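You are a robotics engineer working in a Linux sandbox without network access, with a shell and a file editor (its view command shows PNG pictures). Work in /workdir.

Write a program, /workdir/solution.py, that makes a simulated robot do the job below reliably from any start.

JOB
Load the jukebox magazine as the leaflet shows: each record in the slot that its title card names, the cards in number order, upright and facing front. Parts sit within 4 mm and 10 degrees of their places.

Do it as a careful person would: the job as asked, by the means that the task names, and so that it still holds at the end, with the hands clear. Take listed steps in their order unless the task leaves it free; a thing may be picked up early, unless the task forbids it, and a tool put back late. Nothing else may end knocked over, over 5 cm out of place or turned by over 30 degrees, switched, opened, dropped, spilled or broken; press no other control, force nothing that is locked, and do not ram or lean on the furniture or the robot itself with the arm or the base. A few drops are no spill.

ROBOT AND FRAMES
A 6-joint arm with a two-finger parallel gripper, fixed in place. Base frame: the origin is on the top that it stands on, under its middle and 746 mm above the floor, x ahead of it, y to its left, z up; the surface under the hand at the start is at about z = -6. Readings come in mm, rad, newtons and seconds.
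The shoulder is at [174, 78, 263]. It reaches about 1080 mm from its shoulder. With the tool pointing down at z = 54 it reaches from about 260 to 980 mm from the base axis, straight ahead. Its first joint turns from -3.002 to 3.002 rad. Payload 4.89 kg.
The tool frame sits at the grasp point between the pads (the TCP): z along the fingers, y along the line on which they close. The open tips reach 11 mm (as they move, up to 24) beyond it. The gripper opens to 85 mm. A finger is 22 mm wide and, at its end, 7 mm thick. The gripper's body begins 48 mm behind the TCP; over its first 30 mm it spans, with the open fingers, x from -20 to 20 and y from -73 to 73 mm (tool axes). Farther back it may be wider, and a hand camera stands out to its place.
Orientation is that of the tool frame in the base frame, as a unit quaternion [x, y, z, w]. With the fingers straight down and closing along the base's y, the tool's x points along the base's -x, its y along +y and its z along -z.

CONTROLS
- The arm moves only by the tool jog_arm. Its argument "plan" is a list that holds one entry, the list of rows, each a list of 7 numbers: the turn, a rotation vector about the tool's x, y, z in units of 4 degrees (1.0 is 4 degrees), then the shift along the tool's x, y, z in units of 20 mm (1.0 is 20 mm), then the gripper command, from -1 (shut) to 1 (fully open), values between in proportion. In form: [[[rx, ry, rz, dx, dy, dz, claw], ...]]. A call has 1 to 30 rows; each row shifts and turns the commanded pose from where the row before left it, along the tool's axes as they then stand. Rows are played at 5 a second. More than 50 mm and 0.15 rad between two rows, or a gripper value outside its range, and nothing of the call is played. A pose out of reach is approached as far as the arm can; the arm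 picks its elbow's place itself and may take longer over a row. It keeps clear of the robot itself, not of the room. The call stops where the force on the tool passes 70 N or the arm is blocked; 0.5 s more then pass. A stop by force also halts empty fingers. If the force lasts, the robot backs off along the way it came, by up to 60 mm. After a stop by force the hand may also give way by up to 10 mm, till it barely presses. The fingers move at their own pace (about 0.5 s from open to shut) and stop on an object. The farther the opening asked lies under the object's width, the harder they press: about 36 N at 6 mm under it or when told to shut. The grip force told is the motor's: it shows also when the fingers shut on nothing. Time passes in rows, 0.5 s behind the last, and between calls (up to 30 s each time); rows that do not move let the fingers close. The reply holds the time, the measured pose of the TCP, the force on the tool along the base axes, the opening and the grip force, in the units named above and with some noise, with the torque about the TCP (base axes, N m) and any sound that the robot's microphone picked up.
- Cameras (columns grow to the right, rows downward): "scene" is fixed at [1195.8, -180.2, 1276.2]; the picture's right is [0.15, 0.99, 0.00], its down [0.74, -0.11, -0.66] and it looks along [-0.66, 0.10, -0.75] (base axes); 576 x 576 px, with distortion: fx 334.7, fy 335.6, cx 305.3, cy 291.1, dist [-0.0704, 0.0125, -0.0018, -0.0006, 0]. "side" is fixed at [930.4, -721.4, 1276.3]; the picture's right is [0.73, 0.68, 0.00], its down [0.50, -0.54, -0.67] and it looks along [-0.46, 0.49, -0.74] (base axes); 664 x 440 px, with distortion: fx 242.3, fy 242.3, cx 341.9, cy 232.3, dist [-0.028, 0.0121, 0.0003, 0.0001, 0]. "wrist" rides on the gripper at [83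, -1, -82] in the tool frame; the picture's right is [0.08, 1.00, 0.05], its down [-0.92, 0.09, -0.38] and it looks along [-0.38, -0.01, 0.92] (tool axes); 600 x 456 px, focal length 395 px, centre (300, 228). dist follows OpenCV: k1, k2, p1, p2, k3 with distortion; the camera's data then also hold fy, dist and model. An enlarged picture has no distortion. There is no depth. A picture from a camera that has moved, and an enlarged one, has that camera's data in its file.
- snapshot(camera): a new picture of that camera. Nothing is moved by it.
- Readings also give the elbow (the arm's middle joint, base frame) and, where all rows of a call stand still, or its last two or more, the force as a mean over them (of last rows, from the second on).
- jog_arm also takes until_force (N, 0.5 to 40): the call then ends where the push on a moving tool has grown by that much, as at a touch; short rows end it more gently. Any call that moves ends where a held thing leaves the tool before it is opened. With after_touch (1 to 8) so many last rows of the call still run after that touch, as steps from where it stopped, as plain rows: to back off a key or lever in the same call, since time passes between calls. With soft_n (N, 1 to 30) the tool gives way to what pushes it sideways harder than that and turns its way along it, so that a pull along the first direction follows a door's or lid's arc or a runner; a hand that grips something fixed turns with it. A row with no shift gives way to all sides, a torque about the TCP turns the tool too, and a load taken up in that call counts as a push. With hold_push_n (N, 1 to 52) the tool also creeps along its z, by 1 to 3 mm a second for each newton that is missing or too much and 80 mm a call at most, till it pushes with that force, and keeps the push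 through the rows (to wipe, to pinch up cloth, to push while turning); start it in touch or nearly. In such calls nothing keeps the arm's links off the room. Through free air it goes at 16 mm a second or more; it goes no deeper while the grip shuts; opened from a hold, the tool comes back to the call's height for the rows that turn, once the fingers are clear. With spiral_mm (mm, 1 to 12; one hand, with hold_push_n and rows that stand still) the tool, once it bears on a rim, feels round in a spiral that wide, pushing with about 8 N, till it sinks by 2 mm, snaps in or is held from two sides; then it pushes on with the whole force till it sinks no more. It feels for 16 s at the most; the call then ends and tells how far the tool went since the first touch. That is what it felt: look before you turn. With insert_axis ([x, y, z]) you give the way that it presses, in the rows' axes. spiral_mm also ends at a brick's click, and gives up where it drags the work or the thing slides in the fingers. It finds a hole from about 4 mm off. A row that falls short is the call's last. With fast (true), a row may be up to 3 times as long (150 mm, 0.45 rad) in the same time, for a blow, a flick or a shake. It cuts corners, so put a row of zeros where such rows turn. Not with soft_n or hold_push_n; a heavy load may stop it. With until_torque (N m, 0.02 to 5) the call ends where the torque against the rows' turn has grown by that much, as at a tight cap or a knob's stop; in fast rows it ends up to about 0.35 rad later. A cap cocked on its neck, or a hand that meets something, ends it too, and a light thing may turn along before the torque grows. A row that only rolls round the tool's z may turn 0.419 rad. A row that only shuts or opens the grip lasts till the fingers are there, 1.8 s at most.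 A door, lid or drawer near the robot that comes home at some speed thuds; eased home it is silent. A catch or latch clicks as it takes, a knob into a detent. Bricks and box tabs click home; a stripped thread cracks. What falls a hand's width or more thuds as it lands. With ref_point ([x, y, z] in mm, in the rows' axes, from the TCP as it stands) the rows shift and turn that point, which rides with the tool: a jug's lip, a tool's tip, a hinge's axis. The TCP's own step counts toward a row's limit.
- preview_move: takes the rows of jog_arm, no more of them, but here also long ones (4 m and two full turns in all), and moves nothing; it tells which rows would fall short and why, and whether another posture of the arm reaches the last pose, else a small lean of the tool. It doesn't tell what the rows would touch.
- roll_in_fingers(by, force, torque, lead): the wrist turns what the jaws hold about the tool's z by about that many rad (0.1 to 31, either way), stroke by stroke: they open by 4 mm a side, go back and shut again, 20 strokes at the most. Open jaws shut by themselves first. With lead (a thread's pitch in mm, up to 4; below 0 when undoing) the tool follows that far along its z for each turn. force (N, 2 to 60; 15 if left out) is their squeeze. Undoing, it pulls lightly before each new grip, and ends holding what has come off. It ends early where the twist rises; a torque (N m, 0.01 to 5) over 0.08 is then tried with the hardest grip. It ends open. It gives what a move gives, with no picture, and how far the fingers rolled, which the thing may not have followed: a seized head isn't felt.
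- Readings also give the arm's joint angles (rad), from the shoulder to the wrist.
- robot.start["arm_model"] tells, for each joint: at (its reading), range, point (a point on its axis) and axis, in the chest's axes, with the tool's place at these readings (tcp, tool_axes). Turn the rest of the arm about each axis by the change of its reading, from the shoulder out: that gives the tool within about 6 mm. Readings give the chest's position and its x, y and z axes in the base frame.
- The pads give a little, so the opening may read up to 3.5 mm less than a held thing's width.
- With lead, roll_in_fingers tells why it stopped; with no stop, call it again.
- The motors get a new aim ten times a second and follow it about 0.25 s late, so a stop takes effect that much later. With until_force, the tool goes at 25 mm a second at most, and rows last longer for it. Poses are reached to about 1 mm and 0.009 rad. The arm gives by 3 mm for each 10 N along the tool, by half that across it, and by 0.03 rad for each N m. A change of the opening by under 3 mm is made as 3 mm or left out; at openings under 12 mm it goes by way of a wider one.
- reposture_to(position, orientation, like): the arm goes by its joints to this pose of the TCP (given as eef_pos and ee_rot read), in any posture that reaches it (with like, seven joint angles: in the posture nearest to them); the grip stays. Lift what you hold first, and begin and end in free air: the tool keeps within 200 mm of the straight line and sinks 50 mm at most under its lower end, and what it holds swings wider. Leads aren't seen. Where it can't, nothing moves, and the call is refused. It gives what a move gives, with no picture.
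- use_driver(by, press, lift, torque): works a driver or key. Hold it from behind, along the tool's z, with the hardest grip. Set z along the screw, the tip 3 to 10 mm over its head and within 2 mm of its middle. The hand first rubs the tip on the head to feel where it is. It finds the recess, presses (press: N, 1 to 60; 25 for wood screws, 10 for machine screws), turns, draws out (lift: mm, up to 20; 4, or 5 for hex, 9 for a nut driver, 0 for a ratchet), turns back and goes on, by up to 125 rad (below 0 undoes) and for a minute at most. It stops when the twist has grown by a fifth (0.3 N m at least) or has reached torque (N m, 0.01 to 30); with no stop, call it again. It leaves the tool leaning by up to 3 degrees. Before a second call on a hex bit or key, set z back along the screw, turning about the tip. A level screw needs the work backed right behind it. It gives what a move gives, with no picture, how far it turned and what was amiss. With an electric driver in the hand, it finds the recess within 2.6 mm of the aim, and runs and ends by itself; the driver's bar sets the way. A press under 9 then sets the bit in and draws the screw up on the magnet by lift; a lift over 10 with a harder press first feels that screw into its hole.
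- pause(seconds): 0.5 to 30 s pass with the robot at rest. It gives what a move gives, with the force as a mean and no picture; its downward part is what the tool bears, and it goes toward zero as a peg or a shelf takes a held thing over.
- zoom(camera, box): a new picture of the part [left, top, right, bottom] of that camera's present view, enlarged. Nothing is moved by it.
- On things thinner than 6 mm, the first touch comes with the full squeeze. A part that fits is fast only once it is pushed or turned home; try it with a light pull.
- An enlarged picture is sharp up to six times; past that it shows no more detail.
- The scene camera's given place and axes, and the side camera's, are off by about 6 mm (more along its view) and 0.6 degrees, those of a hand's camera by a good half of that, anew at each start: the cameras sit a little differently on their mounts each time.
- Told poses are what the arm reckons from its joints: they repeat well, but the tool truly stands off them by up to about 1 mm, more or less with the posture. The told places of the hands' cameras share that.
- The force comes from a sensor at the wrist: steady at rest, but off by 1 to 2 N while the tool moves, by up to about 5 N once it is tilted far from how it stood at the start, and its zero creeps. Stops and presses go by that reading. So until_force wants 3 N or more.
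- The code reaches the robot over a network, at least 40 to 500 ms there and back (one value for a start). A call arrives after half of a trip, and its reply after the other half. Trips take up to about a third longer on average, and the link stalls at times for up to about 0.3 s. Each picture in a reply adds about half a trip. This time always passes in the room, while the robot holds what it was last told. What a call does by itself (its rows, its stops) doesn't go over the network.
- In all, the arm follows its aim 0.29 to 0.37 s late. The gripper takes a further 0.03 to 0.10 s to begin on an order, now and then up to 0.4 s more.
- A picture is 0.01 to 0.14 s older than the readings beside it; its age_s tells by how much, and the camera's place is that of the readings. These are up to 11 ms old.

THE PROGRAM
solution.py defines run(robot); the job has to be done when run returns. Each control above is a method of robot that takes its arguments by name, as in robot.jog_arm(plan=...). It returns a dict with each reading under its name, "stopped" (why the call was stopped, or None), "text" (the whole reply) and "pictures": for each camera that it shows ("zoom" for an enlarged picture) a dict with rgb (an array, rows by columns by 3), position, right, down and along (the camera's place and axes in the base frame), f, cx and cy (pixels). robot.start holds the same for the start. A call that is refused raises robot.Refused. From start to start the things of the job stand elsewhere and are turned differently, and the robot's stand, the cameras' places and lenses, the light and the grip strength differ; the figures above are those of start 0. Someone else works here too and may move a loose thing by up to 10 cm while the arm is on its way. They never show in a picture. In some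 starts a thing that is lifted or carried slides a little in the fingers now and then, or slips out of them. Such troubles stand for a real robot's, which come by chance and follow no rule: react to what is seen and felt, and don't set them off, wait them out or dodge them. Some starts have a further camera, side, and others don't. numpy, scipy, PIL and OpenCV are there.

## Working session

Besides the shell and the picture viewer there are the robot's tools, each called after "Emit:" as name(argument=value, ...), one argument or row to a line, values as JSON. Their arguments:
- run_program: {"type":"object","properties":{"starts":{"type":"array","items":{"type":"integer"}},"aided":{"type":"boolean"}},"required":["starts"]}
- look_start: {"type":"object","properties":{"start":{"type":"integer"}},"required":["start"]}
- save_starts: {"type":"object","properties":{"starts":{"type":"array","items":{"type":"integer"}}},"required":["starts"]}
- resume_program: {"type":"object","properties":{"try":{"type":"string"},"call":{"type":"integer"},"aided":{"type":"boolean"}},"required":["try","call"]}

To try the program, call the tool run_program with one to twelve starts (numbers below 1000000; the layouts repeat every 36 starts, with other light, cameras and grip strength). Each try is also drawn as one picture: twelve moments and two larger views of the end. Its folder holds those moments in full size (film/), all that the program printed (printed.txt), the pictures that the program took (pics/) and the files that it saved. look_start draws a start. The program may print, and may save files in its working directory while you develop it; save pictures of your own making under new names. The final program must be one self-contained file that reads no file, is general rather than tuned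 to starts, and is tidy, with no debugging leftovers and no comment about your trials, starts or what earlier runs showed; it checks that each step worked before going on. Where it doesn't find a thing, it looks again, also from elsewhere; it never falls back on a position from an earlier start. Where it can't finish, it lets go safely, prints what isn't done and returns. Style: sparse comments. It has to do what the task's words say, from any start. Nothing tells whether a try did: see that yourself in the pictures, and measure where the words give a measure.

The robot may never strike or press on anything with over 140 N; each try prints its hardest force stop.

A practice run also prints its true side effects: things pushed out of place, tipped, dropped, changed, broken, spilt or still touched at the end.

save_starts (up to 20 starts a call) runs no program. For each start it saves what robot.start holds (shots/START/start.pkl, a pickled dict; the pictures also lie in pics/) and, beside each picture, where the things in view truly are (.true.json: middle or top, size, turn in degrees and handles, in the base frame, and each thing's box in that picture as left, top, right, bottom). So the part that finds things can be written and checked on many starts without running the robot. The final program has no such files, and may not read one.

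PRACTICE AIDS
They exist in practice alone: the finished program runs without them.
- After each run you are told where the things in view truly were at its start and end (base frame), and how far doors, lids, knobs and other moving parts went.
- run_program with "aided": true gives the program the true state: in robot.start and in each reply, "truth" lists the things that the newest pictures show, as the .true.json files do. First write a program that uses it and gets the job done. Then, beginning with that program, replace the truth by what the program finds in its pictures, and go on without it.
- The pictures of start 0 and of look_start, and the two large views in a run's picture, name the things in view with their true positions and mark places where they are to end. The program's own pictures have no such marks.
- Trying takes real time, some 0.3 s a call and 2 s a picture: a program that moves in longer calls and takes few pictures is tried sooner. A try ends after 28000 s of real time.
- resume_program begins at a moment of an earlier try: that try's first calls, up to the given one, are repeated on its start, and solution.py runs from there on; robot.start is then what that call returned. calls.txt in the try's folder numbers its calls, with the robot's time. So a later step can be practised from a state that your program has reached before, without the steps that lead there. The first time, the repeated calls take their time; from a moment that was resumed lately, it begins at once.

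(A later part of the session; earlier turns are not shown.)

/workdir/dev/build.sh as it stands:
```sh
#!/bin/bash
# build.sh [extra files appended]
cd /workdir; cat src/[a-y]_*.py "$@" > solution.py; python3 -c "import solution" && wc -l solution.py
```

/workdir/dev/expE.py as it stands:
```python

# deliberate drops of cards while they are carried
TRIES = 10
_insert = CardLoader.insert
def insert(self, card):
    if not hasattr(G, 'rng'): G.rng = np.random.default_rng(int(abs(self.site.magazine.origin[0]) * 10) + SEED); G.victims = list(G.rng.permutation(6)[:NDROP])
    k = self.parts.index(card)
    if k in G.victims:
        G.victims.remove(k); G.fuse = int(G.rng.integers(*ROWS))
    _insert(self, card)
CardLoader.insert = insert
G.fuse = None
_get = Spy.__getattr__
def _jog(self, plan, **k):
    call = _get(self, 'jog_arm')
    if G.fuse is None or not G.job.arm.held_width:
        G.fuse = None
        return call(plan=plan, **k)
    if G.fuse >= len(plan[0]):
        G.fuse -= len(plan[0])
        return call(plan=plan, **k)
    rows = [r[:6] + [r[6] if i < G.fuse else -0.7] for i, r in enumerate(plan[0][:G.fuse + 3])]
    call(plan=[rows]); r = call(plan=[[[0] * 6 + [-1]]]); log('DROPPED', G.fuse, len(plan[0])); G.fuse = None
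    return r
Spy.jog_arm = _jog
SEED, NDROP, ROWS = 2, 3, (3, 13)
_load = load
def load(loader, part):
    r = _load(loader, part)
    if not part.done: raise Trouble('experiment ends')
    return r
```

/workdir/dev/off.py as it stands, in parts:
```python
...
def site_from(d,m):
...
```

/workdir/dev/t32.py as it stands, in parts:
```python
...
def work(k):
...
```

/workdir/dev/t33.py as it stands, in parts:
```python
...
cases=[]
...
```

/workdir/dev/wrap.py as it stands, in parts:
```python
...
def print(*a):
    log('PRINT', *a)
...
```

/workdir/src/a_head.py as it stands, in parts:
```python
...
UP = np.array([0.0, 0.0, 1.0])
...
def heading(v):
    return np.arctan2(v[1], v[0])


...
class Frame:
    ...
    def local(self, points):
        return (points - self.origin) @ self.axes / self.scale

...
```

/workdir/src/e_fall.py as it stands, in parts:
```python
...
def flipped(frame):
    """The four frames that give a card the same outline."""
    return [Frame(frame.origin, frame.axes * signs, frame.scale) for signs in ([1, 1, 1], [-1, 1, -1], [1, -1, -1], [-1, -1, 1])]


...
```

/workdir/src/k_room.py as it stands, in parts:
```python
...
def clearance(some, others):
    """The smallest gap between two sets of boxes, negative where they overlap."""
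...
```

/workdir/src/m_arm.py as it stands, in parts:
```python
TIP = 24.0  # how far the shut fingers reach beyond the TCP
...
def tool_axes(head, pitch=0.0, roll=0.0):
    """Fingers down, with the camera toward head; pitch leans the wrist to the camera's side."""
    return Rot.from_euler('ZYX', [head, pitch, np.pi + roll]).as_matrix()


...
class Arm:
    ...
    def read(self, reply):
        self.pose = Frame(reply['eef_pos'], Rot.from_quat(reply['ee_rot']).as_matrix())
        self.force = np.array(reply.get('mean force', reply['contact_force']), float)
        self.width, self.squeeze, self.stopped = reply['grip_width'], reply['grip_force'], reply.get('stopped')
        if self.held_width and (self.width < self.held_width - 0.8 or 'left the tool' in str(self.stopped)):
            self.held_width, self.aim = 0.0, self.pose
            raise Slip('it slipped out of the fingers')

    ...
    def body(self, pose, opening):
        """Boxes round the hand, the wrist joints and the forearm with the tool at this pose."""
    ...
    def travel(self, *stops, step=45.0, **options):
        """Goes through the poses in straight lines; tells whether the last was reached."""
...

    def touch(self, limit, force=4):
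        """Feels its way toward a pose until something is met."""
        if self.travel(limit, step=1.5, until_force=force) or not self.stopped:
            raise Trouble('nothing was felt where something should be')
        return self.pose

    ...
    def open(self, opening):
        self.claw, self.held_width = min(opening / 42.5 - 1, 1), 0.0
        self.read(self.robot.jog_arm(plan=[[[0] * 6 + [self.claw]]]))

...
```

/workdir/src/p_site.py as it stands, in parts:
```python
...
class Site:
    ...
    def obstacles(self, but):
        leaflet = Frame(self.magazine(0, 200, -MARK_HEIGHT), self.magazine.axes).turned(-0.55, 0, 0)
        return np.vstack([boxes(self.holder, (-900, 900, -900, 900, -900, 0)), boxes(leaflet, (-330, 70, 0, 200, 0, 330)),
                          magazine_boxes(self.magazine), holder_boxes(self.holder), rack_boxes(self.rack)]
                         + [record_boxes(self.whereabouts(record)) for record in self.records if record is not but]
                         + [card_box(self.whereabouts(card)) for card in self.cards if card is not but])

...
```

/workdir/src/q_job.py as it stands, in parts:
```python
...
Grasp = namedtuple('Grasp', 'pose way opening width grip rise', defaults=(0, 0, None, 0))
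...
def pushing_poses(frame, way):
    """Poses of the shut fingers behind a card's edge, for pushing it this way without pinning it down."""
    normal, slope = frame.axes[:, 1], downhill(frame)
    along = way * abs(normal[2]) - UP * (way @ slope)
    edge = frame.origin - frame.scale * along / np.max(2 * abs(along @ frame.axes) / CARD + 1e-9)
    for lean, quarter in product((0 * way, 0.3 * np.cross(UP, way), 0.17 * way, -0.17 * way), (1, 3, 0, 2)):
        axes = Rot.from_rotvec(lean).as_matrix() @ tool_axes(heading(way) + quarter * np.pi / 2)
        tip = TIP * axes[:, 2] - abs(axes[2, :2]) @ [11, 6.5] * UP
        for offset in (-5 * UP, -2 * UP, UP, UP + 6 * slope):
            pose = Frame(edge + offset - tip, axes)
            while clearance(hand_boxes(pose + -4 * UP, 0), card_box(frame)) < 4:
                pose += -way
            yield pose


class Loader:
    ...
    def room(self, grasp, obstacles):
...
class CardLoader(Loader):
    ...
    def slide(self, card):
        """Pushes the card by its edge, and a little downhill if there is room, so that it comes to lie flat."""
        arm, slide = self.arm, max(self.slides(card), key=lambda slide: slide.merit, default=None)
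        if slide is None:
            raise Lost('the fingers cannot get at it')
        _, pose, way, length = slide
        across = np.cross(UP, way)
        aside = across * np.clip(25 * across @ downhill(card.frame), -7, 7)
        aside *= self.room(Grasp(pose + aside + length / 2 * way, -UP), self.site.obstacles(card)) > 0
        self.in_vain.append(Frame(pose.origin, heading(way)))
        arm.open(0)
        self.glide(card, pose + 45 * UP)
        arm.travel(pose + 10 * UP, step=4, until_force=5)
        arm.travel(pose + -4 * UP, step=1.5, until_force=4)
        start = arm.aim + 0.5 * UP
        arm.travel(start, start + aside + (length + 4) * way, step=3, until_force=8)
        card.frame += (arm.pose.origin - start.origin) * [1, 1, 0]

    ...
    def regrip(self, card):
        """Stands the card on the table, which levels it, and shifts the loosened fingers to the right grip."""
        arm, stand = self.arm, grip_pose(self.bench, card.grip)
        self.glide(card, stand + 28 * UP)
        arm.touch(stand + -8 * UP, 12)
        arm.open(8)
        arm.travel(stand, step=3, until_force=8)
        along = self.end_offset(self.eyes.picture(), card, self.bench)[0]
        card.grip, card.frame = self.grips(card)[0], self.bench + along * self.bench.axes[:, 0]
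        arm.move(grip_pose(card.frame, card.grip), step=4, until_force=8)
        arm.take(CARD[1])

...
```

```bash
cd /workdir && export OMP_NUM_THREADS=1 && python3 - <<'E'
p='src/q_job.py'; s=open(p).read()
old="""    for lean, quarter in product((0 * way, 0.3 * np.cross(UP, way), 0.17 * way, -0.17 * way), (1, 3, 0, 2)):
"""
new="""    leans = [angle * way for angle in (0, 0.17, -0.17, 0.35, -0.35)] + [angle * np.cross(UP, way) for angle in (0.12, 0.3)]
    for lean, quarter in product(leans, (1, 3, 0, 2)):
"""
assert s.count(old)==1; s=s.replace(old,new)
old="(-5 * UP, -2 * UP, UP, UP + 6 * slope)"
assert s.count(old)==1; s=s.replace(old,"(-5 * UP, -2 * UP, 2 * UP, 2 * UP + 6 * slope)")
open(p,'w').write(s)
E
dev/build.sh; sed '/^print(len(cases))/,$d' dev/t32.py > dev/t33.py && cat >> dev/t33.py <<'E'
for k in (16,23,30,32,37): print(work(k))
np.set_printoptions(suppress=True,precision=1)
for k in (16,):
    d,m=cases[k]; j=site_from(d,m); c=[c for c in j.cards if c.name==m['part']][0]
    for p in j.records+j.cards[:j.cards.index(c)]: p.done=True
    L=CardLoader(j); ob=j.obstacles(c); T=M=H=j.holder
    f=min(flipped(c.frame), key=lambda flip: flip.axes[2, 1])
    way=T.axes[:,0]
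    for pose in list(pushing_poses(f,way))[2::4]:
        B=j.arm.body(pose,0); C=np.array([[clearance(b[None],o[None]) for o in ob] for b in B]); i,q=np.unravel_index(C.argmin(),C.shape)
        if C.min()>-15: print(pose.axes[:,0]@M.axes,pose.axes[:,2]@M.axes,T.local(pose(0,0,TIP)),i,T.local(ob[q][0]),'hand',[round(L.room(Grasp(pose+l*way,-UP),ob)) for l in (0,4,14,24,34,64,104,144,184)])
E
python3 dev/t33.py
```

```text
1602 solution.py
029_start31 gre H[-79. -24.  12.] up[ -0. -10.   3.] NONE
053_start31 blu H[-192. -120.    1.] up[  0. -10.  -0.] [ 89. -12.](13s) OK
057_start3012 pur H[-224.  -61.   18.] up[0. 8. 6.] [80. -8.](9s) OK
057_start3019 red H[-45. -27.   7.] up[-0. 10. -0.] [150.  -0.](10s) OK
062_start3012 pur H[-229.  -52.   18.] up[0. 8. 6.] NONE
[0. 1. 0.] [ 0.  0. -1.] [-134.9  -23.9   13.7] 10 [-150.1   66.1  101. ] hand [-13, -12, -12, -10, -5, 7, 7, 7, 7]
[-0. -1.  0.] [-0.  0. -1.] [-134.9  -23.9   13.7] 10 [-150.1   66.1  101. ] hand [-13, -12, -12, -10, -5, 7, 7, 7, 7]
[0.  1.  0.2] [ 0.   0.2 -1. ] [-130.1  -23.9   15.5] 7 [-268.6   -6.2   55. ] hand [-10, -10, -7, 3, 3, 7, 7, 7, 7]
[-0.  -1.  -0.2] [-0.   0.2 -1. ] [-130.1  -23.9   15.5] 2 [-268.6   -6.2   55. ] hand [-10, -10, -7, 3, 3, 7, 7, 7, 7]
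[ 1. -0. -0.] [-0.   0.2 -1. ] [-134.   -23.9   14.8] 11 [-150.1   66.1  101. ] hand [-10, -10, -10, -8, 1, 1, 1, 4, 8]
[-1.  0.  0.] [-0.   0.2 -1. ] [-134.   -23.9   14.8] 11 [-150.1   66.1  101. ] hand [-10, -10, 0, 5, 1, 1, 1, 4, 8]
[0.  0.9 0.3] [ 0.   0.3 -0.9] [-130.1  -23.9   17.4] 7 [-268.6   -6.2   55. ] hand [-4, -4, -4, 3, 5, 5, 5, 5, 8]
[-0.  -0.9 -0.3] [-0.   0.3 -0.9] [-130.1  -23.9   17.4] 2 [-268.6   -6.2   55. ] hand [-4, -4, -4, 3, 5, 5, 5, 5, 8]
[ 1. -0. -0.] [-0.   0.3 -0.9] [-134.   -23.9   15.9] 1 [-271.4  -27.5   25.5] hand [-7, -3, 3, 6, -2, -2, -2, 4, 8]
[-1.  0.  0.] [-0.   0.3 -0.9] [-134.   -23.9   15.9] 6 [-271.4  -27.5   25.5] hand [-7, -3, 3, 6, -2, -2, -2, 4, 8]
[ 0.  1. -0.] [-0.1 -0.  -1. ] [-135.9  -23.9   14.5] 7 [-268.6   -6.2   55. ] hand [-10, -10, -10, -7, 3, 7, 7, 7, 7]
[-0. -1.  0.] [-0.1 -0.  -1. ] [-135.9  -23.9   14.5] 2 [-268.6   -6.2   55. ] hand [-10, -10, -10, -7, 3, 7, 7, 7, 7]
[-1.   0.   0.1] [-0.1  0.  -1. ] [-134.   -23.9   15. ] 2 [-257.2   80.    35. ] hand [-8, -9, -12, -12, -12, -3, 4, 5, 5]
[ 0.  1. -0.] [-0.3 -0.  -1. ] [-137.8  -23.9   15.6] 8 [-150.1   66.1  101. ] hand [-10, -10, -4, 4, 7, 7, 7, 7, 7]
[-0. -1.  0.] [-0.3 -0.  -1. ] [-137.8  -23.9   15.6] 4 [-150.1   66.1  101. ] hand [-10, -10, -4, 4, 7, 7, 7, 7, 7]
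[ 1.  -0.  -0.3] [-0.3 -0.  -1. ] [-134.9  -23.9   16.9] 5 [-269.1   -9.7   27. ] hand [-4, 0, 7, 3, 3, 3, 3, 3, 3]
[-1.   0.   0.3] [-0.3  0.  -1. ] [-134.9  -23.9   16.9] 12 [-150.1   66.1  101. ] hand [-12, -12, -12, -12, -10, 3, 3, 3, 3]
```

```bash
cd /workdir && export OMP_NUM_THREADS=1 && python3 - <<'E'
p='src/q_job.py'; s=open(p).read()
old="""    leans = [angle * way for angle in (0, 0.17, -0.17, 0.35, -0.35)] + [angle * np.cross(UP, way) for angle in (0.12, 0.3)]
    for lean, quarter in product(leans, (1, 3, 0, 2)):
        axes = Rot.from_rotvec(lean).as_matrix() @ tool_axes(heading(way) + quarter * np.pi / 2)
"""
new="""    for ahead, aside, quarter in product((0, 0.3), (0, 0.17, -0.17, 0.35, -0.35), (1, 3, 0, 2)):
        axes = Rot.from_rotvec(ahead * np.cross(UP, way) + aside * way).as_matrix() @ tool_axes(heading(way) + quarter * np.pi / 2)
"""
assert s.count(old)==1; s=s.replace(old,new)
open(p,'w').write(s)
E
dev/build.sh; sed '/^print(len(cases))/,$d' dev/t32.py > dev/t33.py && echo "for k in (0,16,20,23,24,25,29,30,32): print(work(k))" >> dev/t33.py; python3 dev/t33.py; dev/build.sh dev/wrap.py dev/expR.py
```

```text
1601 solution.py
023_start4 red H[-44.  33.  14.] up[ 0. 10.  3.] [170.  -0.](22s) OK
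029_start31 gre H[-79. -24.  12.] up[ -0. -10.   3.] NONE
053_start19 pur H[-341. -100.    5.] up[  0. -10.   2.] [-120.   -0.](26s) OK
053_start31 blu H[-192. -120.    1.] up[  0. -10.  -0.] [ 89. -12.](20s) OK
057_start10 blu H[-71. -95.   5.] up[-0. 10.  2.] [190.   0.](33s) OK
057_start10 blu H[ -71. -102.    5.] up[ 0. 10. -1.] [190.   0.](36s) OK
057_start10 ora H[ 42. -23.  15.] up[ -1. -10.   2.] [60.  4.](30s) OK
057_start3012 pur H[-224.  -61.   18.] up[0. 8. 6.] [80. -8.](13s) OK
057_start3019 red H[-45. -27.   7.] up[-0. 10. -0.] [150.  -0.](13s) OK
1740 solution.py
```

Emit:
resume_program(
  try="057_start3012",
  call=686,
  aided=true,
)

```text
start 3012: the program ran to its end; ended at 2029 s after 335 calls; force stops 0; side effects: none; picture: runs/063_start3012/film.png
truly, at the start (base frame, mm): red record middle [685.0, -194.0, 98.0], turned 141.0 degrees; red title card middle [305.0, 120.0, 23.0], turned 141.0 degrees; yellow record middle [784.0, -119.0, 98.0], turned 141.0 degrees; yellow title card middle [293.0, 271.0, 23.0], turned 141.0 degrees; green record middle [620.0, -243.0, 98.0], turned 141.0 degrees; green title card middle [340.0, 163.0, 23.0], turned 141.0 degrees; blue record middle [719.0, -168.0, 98.0], turned 141.0 degrees; blue title card middle [225.0, 186.0, 23.0], turned 141.0 degrees; orange record middle [653.0, -218.0, 98.0], turned 141.0 degrees; orange title card middle [259.0, 228.0, 23.0], turned 141.0 degrees; purple record middle [751.0, -144.0, 98.0], turned 141.0 degrees; purple title card middle [374.0, 206.0, 23.0], turned 141.0 degrees; record magazine middle [498.0, -13.0, 28.0], turned 135.0 degrees
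truly, at the end (base frame, mm): red record middle [544.0, -123.0, 98.0], turned 45.0 degrees; red title card middle [606.0, -27.0, 49.0], turned 135.0 degrees; yellow record middle [508.0, -87.0, 97.0], turned 45.0 degrees; yellow title card middle [544.0, 33.0, 49.0], turned 135.0 degrees; green record middle [489.0, -69.0, 98.0], turned 45.0 degrees; green title card middle [482.0, 96.0, 49.0], turned 135.0 degrees; blue record middle [457.0, -37.0, 97.0], turned 45.0 degrees; blue title card middle [638.0, 2.0, 29.0], turned 134.0 degrees; orange record middle [425.0, -5.0, 98.0], turned 45.0 degrees; orange title card middle [575.0, 65.0, 25.0], turned 135.0 degrees; purple record middle [389.0, 31.0, 98.0], turned 45.0 degrees; purple title card middle [509.0, 123.0, 26.0], turned 135.0 degrees; record magazine middle [498.0, -13.0, 28.0], turned 135.0 degrees
```

```bash
cd /workdir && dev/build.sh; dev/ls.sh runs/063_*; grep " d  \|FINAL.*card" runs/063_start3012/log.txt | cut -c1-130 | head -40
```

```text
1601 solution.py
== 063_start3012 2029.0 s ok max 5.5mm 13deg
   purC: @(-224,-61,18|0,8,6 e1) SLIDE @(-406,-43,18|0,8,6 e1) SLIDE @(-222,-61,18|0,8,-6 e1) SLIDE @(-149,-68,16|-1,8,6 e0) LAY @(1,-192,2|-0,10,-0 e1) STAND "slip" @(-121,-56,6|-0,10,-2 e0) SLIDE @(-121,-120,6|-0,10,-2 e1) LAY @(-4,-190,2|0,10,0 e1) STAND @P(-198,-87,50|10,-2,-0 e0) REGRIP "experiment ends"
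1323.5    d  [-165.9  -66.9   31.8] [0.6, 0.3, -0.1] 
1326.4    d  [-165.9  -66.9   18. ] [1.0, -0.5, 0.2] 
1333.2    d  [-253.2  -58.    17.9] [0.6, 0.8, 0.4] 
1340.0    d  [-342.3  -49.4   18. ] [1.0, 0.1, -0.6] 
1342.1    d  [-360.3  -47.5   18. ] [1.1, 0.3, -0.3] 
1509.2    d  [-463.6  -38.    30.5] [1.5, -0.6, 0.8] 
1512.0    d  [-463.7  -38.    16.8] [1.1, -0.3, 0.2] 
1518.8    d  [-376.4  -46.5   17.6] [1.2, -1.0, 1.1] 
1525.7    d  [-287.5  -55.5   17.9] [1.7, -2.1, 2.5] 
1527.7    d  [-269.5  -57.    17.8] [1.7, -2.1, 0.8] 
1581.2    d  [-280.2  -56.1   31.5] [1.5, -0.2, 0.2] 
1584.1    d  [-279.8  -55.5   17.9] [1.3, 0.4, 0.1] 
1590.7    d  [-196.7  -64.3   18.2] [1.6, -0.8, -0.2] 
1772.7    d  [-117.1   -3.6   17.9] [1.9, -0.4, 0.5] 
1775.8    d  [-117.4   -3.9    5.8] [1.6, -0.3, 0.0] stopped in row 10: the force on the tool changed by as much as was ask
1782.6    d  [-130.9  -87.9    7.2] [1.2, -0.4, -0.8] 
1784.6    d  [-134.3 -105.2    8. ] [0.4, -0.9, -0.2] 
2029.0 FINAL red card True true [ 1.7 -0.3  0.3] tilt 0 yaw 0
2029.0 FINAL yellow card True true [0.  1.1 0.3] tilt 6 yaw 0
2029.0 FINAL green card True true [0.4 0.4 0.3] tilt 0 yaw 0
2029.0 FINAL blue card True true [-0.4 -3.5  4.2] tilt 13 yaw -1
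2029.0 FINAL orange card True true [ 0.7 -3.4  0.2] tilt 11 yaw 0
2029.0 FINAL purple card True true [0.5 2.2 1.2] tilt 6 yaw 0
```

```bash
cd /workdir && rm -rf dev/src_063 && cp -r src dev/src_063 && dev/build.sh dev/wrap.py dev/expE.py
```

```text
1746 solution.py
```

Emit:
run_program(
  starts=[10,3019,3012,33,35,14],
  aided=true,
)

```text
start 10: the program ran to its end; ended at 1417 s after 770 calls; force stops 0; side effects: none; picture: runs/064_start10/film.png
truly, at the start (base frame, mm): red record middle [351.0, -768.0, 102.0], turned -91.0 degrees; red title card middle [327.0, -264.0, 27.0], turned 89.0 degrees; yellow record middle [432.0, -790.0, 102.0], turned 89.0 degrees; yellow title card middle [440.0, -162.0, 27.0], turned 89.0 degrees; green record middle [232.0, -735.0, 102.0], turned 89.0 degrees; green title card middle [382.0, -266.0, 27.0], turned 89.0 degrees; blue record middle [311.0, -757.0, 102.0], turned -91.0 degrees; blue title card middle [329.0, -160.0, 27.0], turned 89.0 degrees; orange record middle [272.0, -746.0, 102.0], turned 89.0 degrees; orange title card middle [384.0, -161.0, 27.0], turned 89.0 degrees; purple record middle [391.0, -779.0, 102.0], turned 89.0 degrees; purple title card middle [437.0, -267.0, 27.0], turned 89.0 degrees; magazine leaflet middle [68.0, -466.0, 139.0], turned 80.0 degrees; record magazine middle [345.0, -479.0, 32.0], turned 93.0 degrees
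truly, at the end (base frame, mm): red record middle [304.0, -589.0, 102.0], turned -177.0 degrees; red title card middle [414.0, -565.0, 53.0], turned 93.0 degrees; yellow record middle [302.0, -542.0, 102.0], turned 3.0 degrees; yellow title card middle [412.0, -477.0, 53.0], turned 93.0 degrees; green record middle [301.0, -517.0, 102.0], turned 3.0 degrees; green title card middle [405.0, -387.0, 53.0], turned 93.0 degrees; blue record middle [298.0, -470.0, 101.0], turned -177.0 degrees; blue title card middle [456.0, -562.0, 29.0], turned 93.0 degrees; orange record middle [296.0, -422.0, 102.0], turned 3.0 degrees; orange title card middle [450.0, -474.0, 29.0], turned 93.0 degrees; purple record middle [293.0, -374.0, 102.0], turned 3.0 degrees; purple title card middle [446.0, -386.0, 29.0], turned 93.0 degrees; record magazine middle [345.0, -479.0, 32.0], turned 93.0 degrees

start 3019: the program ran to its end; ended at 1637 s after 839 calls; force stops 0; side effects: none; picture: runs/064_start3019/film.png
truly, at the start (base frame, mm): red record middle [722.0, -442.0, 105.0], turned 130.0 degrees; red title card middle [413.0, -61.0, 28.0], turned 130.0 degrees; yellow record middle [838.0, -387.0, 105.0], turned 130.0 degrees; yellow title card middle [432.0, 94.0, 28.0], turned 130.0 degrees; green record middle [645.0, -479.0, 105.0], turned 130.0 degrees; green title card middle [457.0, -25.0, 28.0], turned 130.0 degrees; blue record middle [761.0, -424.0, 105.0], turned 130.0 degrees; blue title card middle [344.0, 22.0, 28.0], turned 130.0 degrees; orange record middle [683.0, -461.0, 105.0], turned 130.0 degrees; orange title card middle [388.0, 58.0, 28.0], turned 130.0 degrees; purple record middle [800.0, -405.0, 105.0], turned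 130.0 degrees; purple title card middle [500.0, 11.0, 28.0], turned 130.0 degrees; record magazine middle [567.0, -218.0, 33.0], turned 122.0 degrees
truly, at the end (base frame, mm): red record middle [587.0, -340.0, 105.0], turned 32.0 degrees; red title card middle [672.0, -260.0, 55.0], turned 122.0 degrees; yellow record middle [560.0, -296.0, 105.0], turned 32.0 degrees; yellow title card middle [626.0, -182.0, 55.0], turned 122.0 degrees; green record middle [546.0, -274.0, 105.0], turned 32.0 degrees; green title card middle [576.0, -105.0, 55.0], turned 122.0 degrees; blue record middle [520.0, -233.0, 105.0], turned 32.0 degrees; blue title card middle [709.0, -237.0, 30.0], turned 122.0 degrees; orange record middle [494.0, -191.0, 105.0], turned 32.0 degrees; orange title card middle [661.0, -160.0, 30.0], turned 122.0 degrees; purple record middle [468.0, -149.0, 105.0], turned 32.0 degrees; purple title card middle [611.0, -84.0, 30.0], turned 122.0 degrees; record magazine middle [567.0, -218.0, 33.0], turned 122.0 degrees

start 3012: the program ran to its end; ended at 1078 s after 529 calls; force stops 0; side effects: jm card3 on the floor; picture: runs/064_start3012/film.png
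truly, at the start (base frame, mm): red record middle [685.0, -194.0, 98.0], turned 141.0 degrees; red title card middle [305.0, 120.0, 23.0], turned 141.0 degrees; yellow record middle [784.0, -119.0, 98.0], turned 141.0 degrees; yellow title card middle [293.0, 271.0, 23.0], turned 141.0 degrees; green record middle [620.0, -243.0, 98.0], turned 141.0 degrees; green title card middle [340.0, 163.0, 23.0], turned 141.0 degrees; blue record middle [719.0, -168.0, 98.0], turned 141.0 degrees; blue title card middle [225.0, 186.0, 23.0], turned 141.0 degrees; orange record middle [653.0, -218.0, 98.0], turned 141.0 degrees; orange title card middle [259.0, 228.0, 23.0], turned 141.0 degrees; purple record middle [751.0, -144.0, 98.0], turned 141.0 degrees; purple title card middle [374.0, 206.0, 23.0], turned 141.0 degrees; record magazine middle [498.0, -13.0, 28.0], turned 135.0 degrees
truly, at the end (base frame, mm): red record middle [542.0, -121.0, 98.0], turned 45.0 degrees; red title card middle [606.0, -27.0, 49.0], turned 135.0 degrees; yellow record middle [510.0, -89.0, 98.0], turned 45.0 degrees; yellow title card middle [545.0, 35.0, 49.0], turned 135.0 degrees; green record middle [491.0, -70.0, 98.0], turned 45.0 degrees; green title card middle [481.0, 95.0, 49.0], turned 135.0 degrees; blue record middle [456.0, -36.0, 98.0], turned 45.0 degrees; blue title card middle [1607.0, 295.0, -742.0], turned -74.0 degrees; orange record middle [422.0, -2.0, 98.0], turned 45.0 degrees; orange title card middle [259.0, 228.0, 23.0], turned 141.0 degrees; purple record middle [389.0, 31.0, 98.0], turned 45.0 degrees; purple title card middle [375.0, 206.0, 23.0], turned 141.0 degrees

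start 33: the program ran to its end; ended at 1483 s after 853 calls; force stops 0; side effects: none; picture: runs/064_start33/film.png
truly, at the start (base frame, mm): red record middle [747.0, -302.0, 99.0], turned 139.0 degrees; red title card middle [377.0, 19.0, 21.0], turned 139.0 degrees; yellow record middle [853.0, -227.0, 99.0], turned 139.0 degrees; yellow title card middle [370.0, 179.0, 21.0], turned 139.0 degrees; green record middle [676.0, -353.0, 99.0], turned 139.0 degrees; green title card middle [415.0, 63.0, 21.0], turned 139.0 degrees; blue record middle [783.0, -277.0, 99.0], turned 139.0 degrees; blue title card middle [294.0, 91.0, 21.0], turned 139.0 degrees; orange record middle [711.0, -328.0, 99.0], turned 139.0 degrees; orange title card middle [332.0, 135.0, 21.0], turned 139.0 degrees; purple record middle [818.0, -252.0, 99.0], turned 139.0 degrees; purple title card middle [453.0, 107.0, 21.0], turned 139.0 degrees; magazine leaflet middle [433.0, -378.0, 126.0], turned 132.0 degrees
truly, at the end (base frame, mm): red record middle [618.0, -214.0, 99.0], turned 50.0 degrees; red title card middle [675.0, -110.0, 48.0], turned 140.0 degrees; yellow record middle [575.0, -178.0, 99.0], turned 47.0 degrees; yellow title card middle [605.0, -50.0, 48.0], turned 140.0 degrees; green record middle [556.0, -162.0, 99.0], turned 50.0 degrees; green title card middle [533.0, 10.0, 48.0], turned 140.0 degrees; blue record middle [519.0, -131.0, 99.0], turned 50.0 degrees; blue title card middle [703.0, -78.0, 23.0], turned 140.0 degrees; orange record middle [480.0, -98.0, 99.0], turned 50.0 degrees; orange title card middle [631.0, -18.0, 23.0], turned 140.0 degrees; purple record middle [442.0, -66.0, 99.0], turned 50.0 degrees; purple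 title card middle [561.0, 42.0, 23.0], turned 140.0 degrees; record magazine middle [560.0, -102.0, 26.0], turned 140.0 degrees

start 35: the program ran to its end; ended at 1328 s after 720 calls; force stops 0; side effects: none; picture: runs/064_start35/film.png
truly, at the start (base frame, mm): red record middle [364.0, -760.0, 97.0], turned 96.0 degrees; red title card middle [320.0, -271.0, 20.0], turned 96.0 degrees; yellow record middle [491.0, -778.0, 97.0], turned 96.0 degrees; yellow title card middle [421.0, -153.0, 20.0], turned 96.0 degrees; green record middle [280.0, -748.0, 97.0], turned 96.0 degrees; green title card middle [376.0, -265.0, 20.0], turned 96.0 degrees; blue record middle [406.0, -766.0, 97.0], turned 96.0 degrees; blue title card middle [309.0, -164.0, 20.0], turned 96.0 degrees; orange record middle [323.0, -754.0, 97.0], turned 96.0 degrees; orange title card middle [365.0, -158.0, 20.0], turned 96.0 degrees; purple record middle [448.0, -772.0, 97.0], turned 96.0 degrees; purple title card middle [432.0, -259.0, 20.0], turned 96.0 degrees
truly, at the end (base frame, mm): red record middle [319.0, -603.0, 97.0], turned 6.0 degrees; red title card middle [430.0, -568.0, 47.0], turned 96.0 degrees; yellow record middle [313.0, -554.0, 97.0], turned 6.0 degrees; yellow title card middle [420.0, -479.0, 47.0], turned 96.0 degrees; green record middle [311.0, -529.0, 97.0], turned 6.0 degrees; green title card middle [410.0, -388.0, 47.0], turned 96.0 degrees; blue record middle [305.0, -476.0, 97.0], turned 6.0 degrees; blue title card middle [471.0, -565.0, 22.0], turned 96.0 degrees; orange record middle [300.0, -429.0, 97.0], turned 6.0 degrees; orange title card middle [463.0, -474.0, 22.0], turned 96.0 degrees; purple record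 middle [295.0, -382.0, 97.0], turned 6.0 degrees; purple title card middle [454.0, -384.0, 22.0], turned 96.0 degrees; record magazine middle [353.0, -485.0, 25.0], turned 96.0 degrees

start 14: the program ran to its end; ended at 1390 s after 746 calls; force stops 0; side effects: none; picture: runs/064_start14/film.png
truly, at the start (base frame, mm): red record middle [738.0, -437.0, 102.0], turned 128.0 degrees; red title card middle [438.0, -50.0, 22.0], turned 128.0 degrees; yellow record middle [859.0, -382.0, 102.0], turned 128.0 degrees; yellow title card middle [463.0, 111.0, 22.0], turned 128.0 degrees; green record middle [657.0, -473.0, 102.0], turned 128.0 degrees; green title card middle [485.0, -14.0, 22.0], turned 128.0 degrees; blue record middle [778.0, -418.0, 102.0], turned 128.0 degrees; blue title card middle [369.0, 38.0, 22.0], turned 128.0 degrees; orange record middle [698.0, -454.0, 102.0], turned 128.0 degrees; orange title card middle [416.0, 74.0, 22.0], turned 128.0 degrees; purple record middle [818.0, -401.0, 102.0], turned 128.0 degrees; purple title card middle [532.0, 23.0, 22.0], turned 128.0 degrees; record magazine middle [604.0, -205.0, 27.0], turned 120.0 degrees
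truly, at the end (base frame, mm): red record middle [619.0, -328.0, 102.0], turned 30.0 degrees; red title card middle [712.0, -252.0, 50.0], turned 120.0 degrees; yellow record middle [594.0, -287.0, 101.0], turned 30.0 degrees; yellow title card middle [665.0, -170.0, 50.0], turned 120.0 degrees; green record middle [581.0, -264.0, 102.0], turned 30.0 degrees; green title card middle [617.0, -89.0, 50.0], turned 121.0 degrees; blue record middle [553.0, -217.0, 102.0], turned 30.0 degrees; blue title card middle [751.0, -230.0, 24.0], turned 120.0 degrees; orange record middle [529.0, -175.0, 102.0], turned 30.0 degrees; orange title card middle [703.0, -148.0, 24.0], turned 120.0 degrees; purple record middle [502.0, -130.0, 102.0], turned 30.0 degrees; purple title card middle [656.0, -66.0, 24.0], turned 120.0 degrees; record magazine middle [604.0, -205.0, 27.0], turned 120.0 degrees
```

```bash
cd /workdir && dev/build.sh && dev/ls.sh runs/064_*
```

```text
1601 solution.py
== 064_start10 1416.9 s ok max 2.6mm 6deg
   greC: (drop) "slip" @(-54,-26,8|0,10,-1 e2) SLIDE @(103,-26,7|-0,10,-0 e1) LAY @(-6,-191,2|0,10,-0 e1) STAND @P(-157,-73,50|10,-2,-0 e1) REGRIP
   bluC: (drop) "slip" @P(-40,-113,2|-0,-10,-0 e1) STAND @P(-158,-73,49|-10,2,-0 e1) REGRIP
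   purC: (drop) "slip" @P(-257,-194,2|-0,-10,0 e0) LAY @P(-1,-190,2|-0,-10,-0 e1) STAND @P(-158,-73,49|-10,2,-0 e1) REGRIP
== 064_start14 1389.5 s ok max 2.8mm 5deg
   redC: (drop) "slip" @(-169,-168,1|-0,10,0 e0) LAY @(0,-191,1|0,10,0 e1) STAND @P(-178,-103,50|10,-2,-0 e1) REGRIP
   yelC: (drop) "slip" @(24,-125,1|-0,10,0 e1) STAND @P(-177,-97,49|10,-0,0 e0) REGRIP
   bluC: (drop) "slip" @(20,-240,1|-0,10,0 e1) STAND @P(-175,-94,50|-10,1,-0 e1) LAY @P(-2,-197,1|0,-10,-0 e0) STAND @P(-176,-92,49|-10,-1,0 e0) REGRIP
== 064_start3012 1078.0 s NOT DONE ['blue card', 'orange ca', 'purple ca'] max 1273.0mm 5deg
   yelC: (drop) "slip" @P(5,-78,10|0,-9,4 e1) SLIDE @P(-24,-79,9|-0,-9,4 e1) SLIDE @P(-58,-86,6|-0,-10,3 e1) SLIDE @P(109,-100,2|0,-10,-0 e1) LAY @P(-0,-190,2|0,-10,-0 e1) STAND @P(-198,-86,49|-10,2,0 e0) REGRIP
   bluC: (drop) "slip" "it was not found again" "experiment ends"
== 064_start3019 1636.5 s ok max 2.0mm 5deg
   redC: (drop) "slip" @P(-49,-115,2|-0,-10,0 e1) STAND @P(-178,-89,49|-10,2,-0 e1) REGRIP "slip" @(-5,-207,2|-0,10,-0 e2) STAND @P(-179,-89,49|-10,-2,0 e2) REGRIP
   yelC: CHECK-yel @P(-274,-32,53|0,2,10 e1)
   bluC: (drop) "slip" @(-4,-296,2|-0,10,0 e1) STAND @P(-179,-89,49|-10,-2,0 e2) REGRIP "slip" @(15,-210,2|-0,10,0 e1) STAND @P(-179,-82,50|-10,-0,-0 e2) REGRIP
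   oraC: (drop) "slip" @(34,-115,2|0,10,-0 e1) STAND @P(-180,-89,49|-10,-2,0 e1) REGRIP
== 064_start33 1482.9 s ok max 2.7mm 6deg
   yelC: (drop) "slip" @P(21,-177,1|0,-10,-0 e1) STAND @P(-155,-85,50|-10,2,-0 e0) REGRIP "nothing was felt where something s" high REGRIP "nothing was felt where something s" REGRIP "nothing was felt where something s" high REGRIP "it had shifted in the fingers" "slip" @P(-186,-98,15|-4,-9,-0 e1) LAY @P(-2,-189,1|-0,-10,-0 e1) STAND @P(-156,-84,50|-10,2,-0 e1) REGRIP
   greC: (drop) "slip" @(-107,-235,1|-0,10,0 e1) STAND @P(-157,-84,48|10,-2,-0 e1) REGRIP
   oraC: (drop) "slip" @P(26,-232,1|-0,-10,-0 e1) STAND @P(-156,-84,49|-10,2,-0 e1) REGRIP "nothing was felt where something s"
== 064_start35 1328.2 s ok max 3.2mm 6deg
   yelC: (drop) "slip" @(91,-266,2|0,10,0 e1) STAND @P(-161,-72,49|10,-2,-0 e1) REGRIP
   greC: (drop) "slip" @P(-253,-164,2|0,-10,0 e1) LAY @P(0,-191,2|-0,-10,-0 e0) STAND @P(-161,-72,50|-10,2,-0 e2) REGRIP
   purC: (drop) "slip" @(-136,-164,2|0,10,0 e0) STAND @P(-161,-71,49|10,-2,0 e1) REGRIP
```

```bash
cd /workdir && grep -B3 -A4 "nothing was felt" runs/064_start33/log.txt | grep -v "refit\|press" | cut -c1-150 | head -40; grep -l "nothing was felt" runs/0[2-6]*/log.txt runs/0[2-6]*/printed.txt; grep " d  \|LOCATED yel" runs/064_start3012/log.txt | cut -c1-130 | head -20
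```

```text
 530.6   REGRIP
 535.2 WIDTH 3.1 3.6 12.4
 540.8 WIDTH 3.1 3.6 12.4
 540.8 PRINT yellow card: nothing was felt where something should be
 544.3 WIDTH 3.1 3.6 12.7
 545.4 WIDTH 3.1 3.6 11.8
 548.4 WIDTH 3.1 3.6 12.0
--
 580.1   REGRIP
 584.3 WIDTH 3.1 3.6 12.5
 590.0 WIDTH 3.1 3.6 12.6
 590.0 PRINT yellow card: nothing was felt where something should be
 593.6 WIDTH 3.1 3.6 12.3
 594.7 WIDTH 3.1 3.6 12.6
 597.8 WIDTH 3.1 3.6 12.6
--
 600.9   REGRIP
 605.5 WIDTH 3.1 3.6 12.8
 611.1 WIDTH 3.1 3.6 12.7
 611.1 PRINT yellow card: nothing was felt where something should be
 614.6 WIDTH 3.1 3.6 12.6
 615.7 WIDTH 3.1 3.6 11.9
 618.8 WIDTH 3.1 3.6 12.3
--
1327.9   REGRIP
1332.6 WIDTH 3.1 3.6 12.7
1338.2 WIDTH 3.1 3.6 12.3
1338.2 PRINT orange card: nothing was felt where something should be
1341.7 WIDTH 3.1 3.6 12.2
1342.8 WIDTH 3.1 3.6 12.3
1345.7 WIDTH 3.1 3.6 12.5
runs/029_start33/log.txt
runs/064_start33/log.txt
 438.8 LOCATED yellow card printed  H [  4.6 -77.7  10. ] up [ 0.2 -8.9  4.5] err [-0.4  0.1  0.7] at [300.5 -44.6 -50.3] home[-47
 471.0    d  [ 60.6 -85.2  19.7] [-0.1, 0.9, 1.1] 
 474.2    d  [ 61.1 -85.2   6. ] [0.8, 0.6, 1.6] stopped in row 10: the force on the tool changed by as much as was ask
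 477.6    d  [ 26.4 -88.8   7. ] [-0.6, 0.6, 0.7] 
 507.8 LOCATED yellow card printed  H [-24.5 -79.3   9.3] up [-0.  -9.   4.4] err [ 0.1  1.  -0. ] at [271.4 -48.1 -50.3] home[-77
 542.9    d  [ 31.7 -87.5  19.2] [0.4, 0.2, 1.9] 
 546.0    d  [ 31.8 -87.6   5.9] [0.3, 0.3, 1.2] stopped in row 10: the force on the tool changed by as much as was ask
 550.1    d  [-12.5 -90.8   6.1] [0.3, 0.0, 0.5] 
 582.8 LOCATED yellow card printed  H [-57.7 -86.5   6.3] up [-0.  -9.7  2.6] err [ 0.4  0.6 -0. ] at [239.6 -58.7 -53.3] home[-11
 616.6    d  [-113.5  -90.4   12.5] [0.8, -0.5, 0.3] 
 619.5    d  [-113.7  -90.3    0.4] [1.0, 0.0, 1.9] stopped in row 10: the force on the tool changed by as much as was ask
 626.4    d  [-28.7 -93.4   0.4] [1.1, -0.5, 1.1] 
 633.2    d  [ 57.9 -96.1   0.3] [1.4, -0.7, 0.5] 
 663.5 LOCATED yellow card printed  H [109.4 -99.6   1.5] up [  0. -10.  -0.] err [0.1 0.8 0.2] at [406.5 -54.8 -58.3] home[ 56.8 
 724.8 LOCATED yellow card printed  H [  -0.2 -189.9    1.5] up [  0. -10.  -0.] err [-0.2  0.9  0.2] at [ 306.6 -155.7  -58.3] ho
 795.5 LOCATED yellow card printed  H [-197.8  -86.3   49. ] up [-9.8  2.1  0. ] err [-0.2  0.4 -0.4] at [100.2 -73.2 -10.3] home[
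```

```bash
cd /workdir && python3 - <<'E'
p='src/q_job.py'; s=open(p).read()
old="        arm.touch(stand + -8 * UP, 12)\n"
assert s.count(old)==1; s=s.replace(old,"        arm.travel(stand + -8 * UP, step=1.5, until_force=12)\n")
old="""        axes = Rot.from_rotvec(ahead * np.cross(UP, way) + aside * way).as_matrix() @ tool_axes(heading(way) + quarter * np.pi / 2)
"""
new="""        lean = Rot.from_rotvec(ahead * np.cross(UP, way) + aside * way).as_matrix()
        axes = lean @ tool_axes(heading(way) + quarter * np.pi / 2)
"""
assert s.count(old)==1; s=s.replace(old,new)
open(p,'w').write(s)
p='src/m_arm.py'; s=open(p).read()
s=s.replace("def touch(self, limit, force=4):","def touch(self, limit):").replace("step=1.5, until_force=force)","step=1.5, until_force=4)")
open(p,'w').write(s)
E
dev/build.sh; grep -n "\.touch(" solution.py; python3 - <<'E'
import ast,re,collections
s=open('/workdir/solution.py').read(); t=ast.parse(s)
words=collections.Counter(re.findall(r'\w+',s))
for n in ast.walk(t):
    if isinstance(n,(ast.FunctionDef,ast.ClassDef)) and words[n.name]<2 and not n.name.startswith('__'): print('unused def',n.name)
    if isinstance(n,ast.FunctionDef):
        st={x.id for x in ast.walk(n) if isinstance(x,ast.Name) and isinstance(x.ctx,ast.Store)}|{a.arg for a in n.args.args}
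        ld={x.id for x in ast.walk(n) if isinstance(x,ast.Name) and isinstance(x.ctx,ast.Load)}
        if st-ld-{'_','self'}: print('unused local',n.name,st-ld-{'_','self'})
for n in t.body:
    if isinstance(n,ast.Assign):
        for x in ast.walk(n.targets[0]):
            if isinstance(x,ast.Name) and words[x.id]<2: print('unused const',x.id)
print('longest',max(map(len,s.split('\n'))))
E
grep -n "truth\|[^._]open(\|pickle\|json\|imwrite\|log(" solution.py | head; grep -n "#" solution.py | cut -c1-170; rm -rf dev/src_065; cp -r src dev/src_065; md5sum solution.py; cat dev/score.py
```

```text
1602 solution.py
809:            height = self.touch(seat + -8 * UP).origin[2]
963:        height = self.arm.touch(pose.at_height(TIP - 30)).origin[2] - TIP
unused def run
longest 131
142:    light = cv2.GaussianBlur(np.log(view.rgb.max(2) + 20), (0, 0), 1)
173:    red = np.log((view.rgb[..., 0] + 25) / (view.rgb[..., 1] + 25))
271:    logs = np.log(rgb + 15)
390:    return np.log(cv2.GaussianBlur(view.rgb.min(2), (0, 0), 1) + 15)
823:    def open(self, opening):
132:# The magazine's frame lies amid the ten red marks of its number strip: x from slot 1 to 10, y to the back.
656:# The holder's frame lies on the table amid its slots, which are listed from the front.
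670:TIP = 24.0  # how far the shut fingers reach beyond the TCP
671:FOLDED, STRETCHED = 158.0, 812.0  # limits of the span from the shoulder to the first wrist joint
672:WRIST = (0, 0, -242)  # where the axes of the last two joints meet
1162:# A way to take a part: the tool's pose, the way it comes in, the opening before and after, for a grasp
1163:# by the faces its grip (place along the rim, lean, depth), and the rise that aligns the part with the pads.
1302:            # The tips advance as they close, and would press on what they rest on.
1539:                # On its way out the front finger tips the card against the pocket's back wall.
0457e186e274a45910e48fa1bda84475  solution.py
"""score.py < lines 'start magx magy magz yaw ; 12 x (x y z yaw)' : distance of each part from its place"""
import sys, numpy as np
from scipy.optimize import least_squares
sys.path.insert(0,'/workdir'); import solution as S
N=[1,3,4,6,8,10]
model=np.array([p for n,q in zip(N,S.POCKETS) for p in (S.MARKS[n-1]+[0,85.8,S.RECORD_HEIGHT],q)],float)+[0,-40.2,28.3]
for l in sys.stdin:
    v=np.array(l.split(),float); st,m,P=v[0],v[-4:],v[1:-4].reshape(12,4)
    def res(x): return (P[:,:3]-m[:3])@S.about_z(np.radians(m[3]+x[0]))-x[1]*model
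    x=least_squares(lambda x:res(x).ravel(),[0,1],bounds=([-.5,.9],[.5,1.1])).x; d=np.linalg.norm(res(x),axis=1)
    yaw=abs((P[:,3]+[90,0]*6-m[3]+180)%360-180)
    print(int(st),'scale %.3f records %.1f cards %.1f mm, yaw %d'%(x[1],d[::2].max(),d[1::2].max(),yaw.max()), res(x)[d.argmax()].round(1))
```

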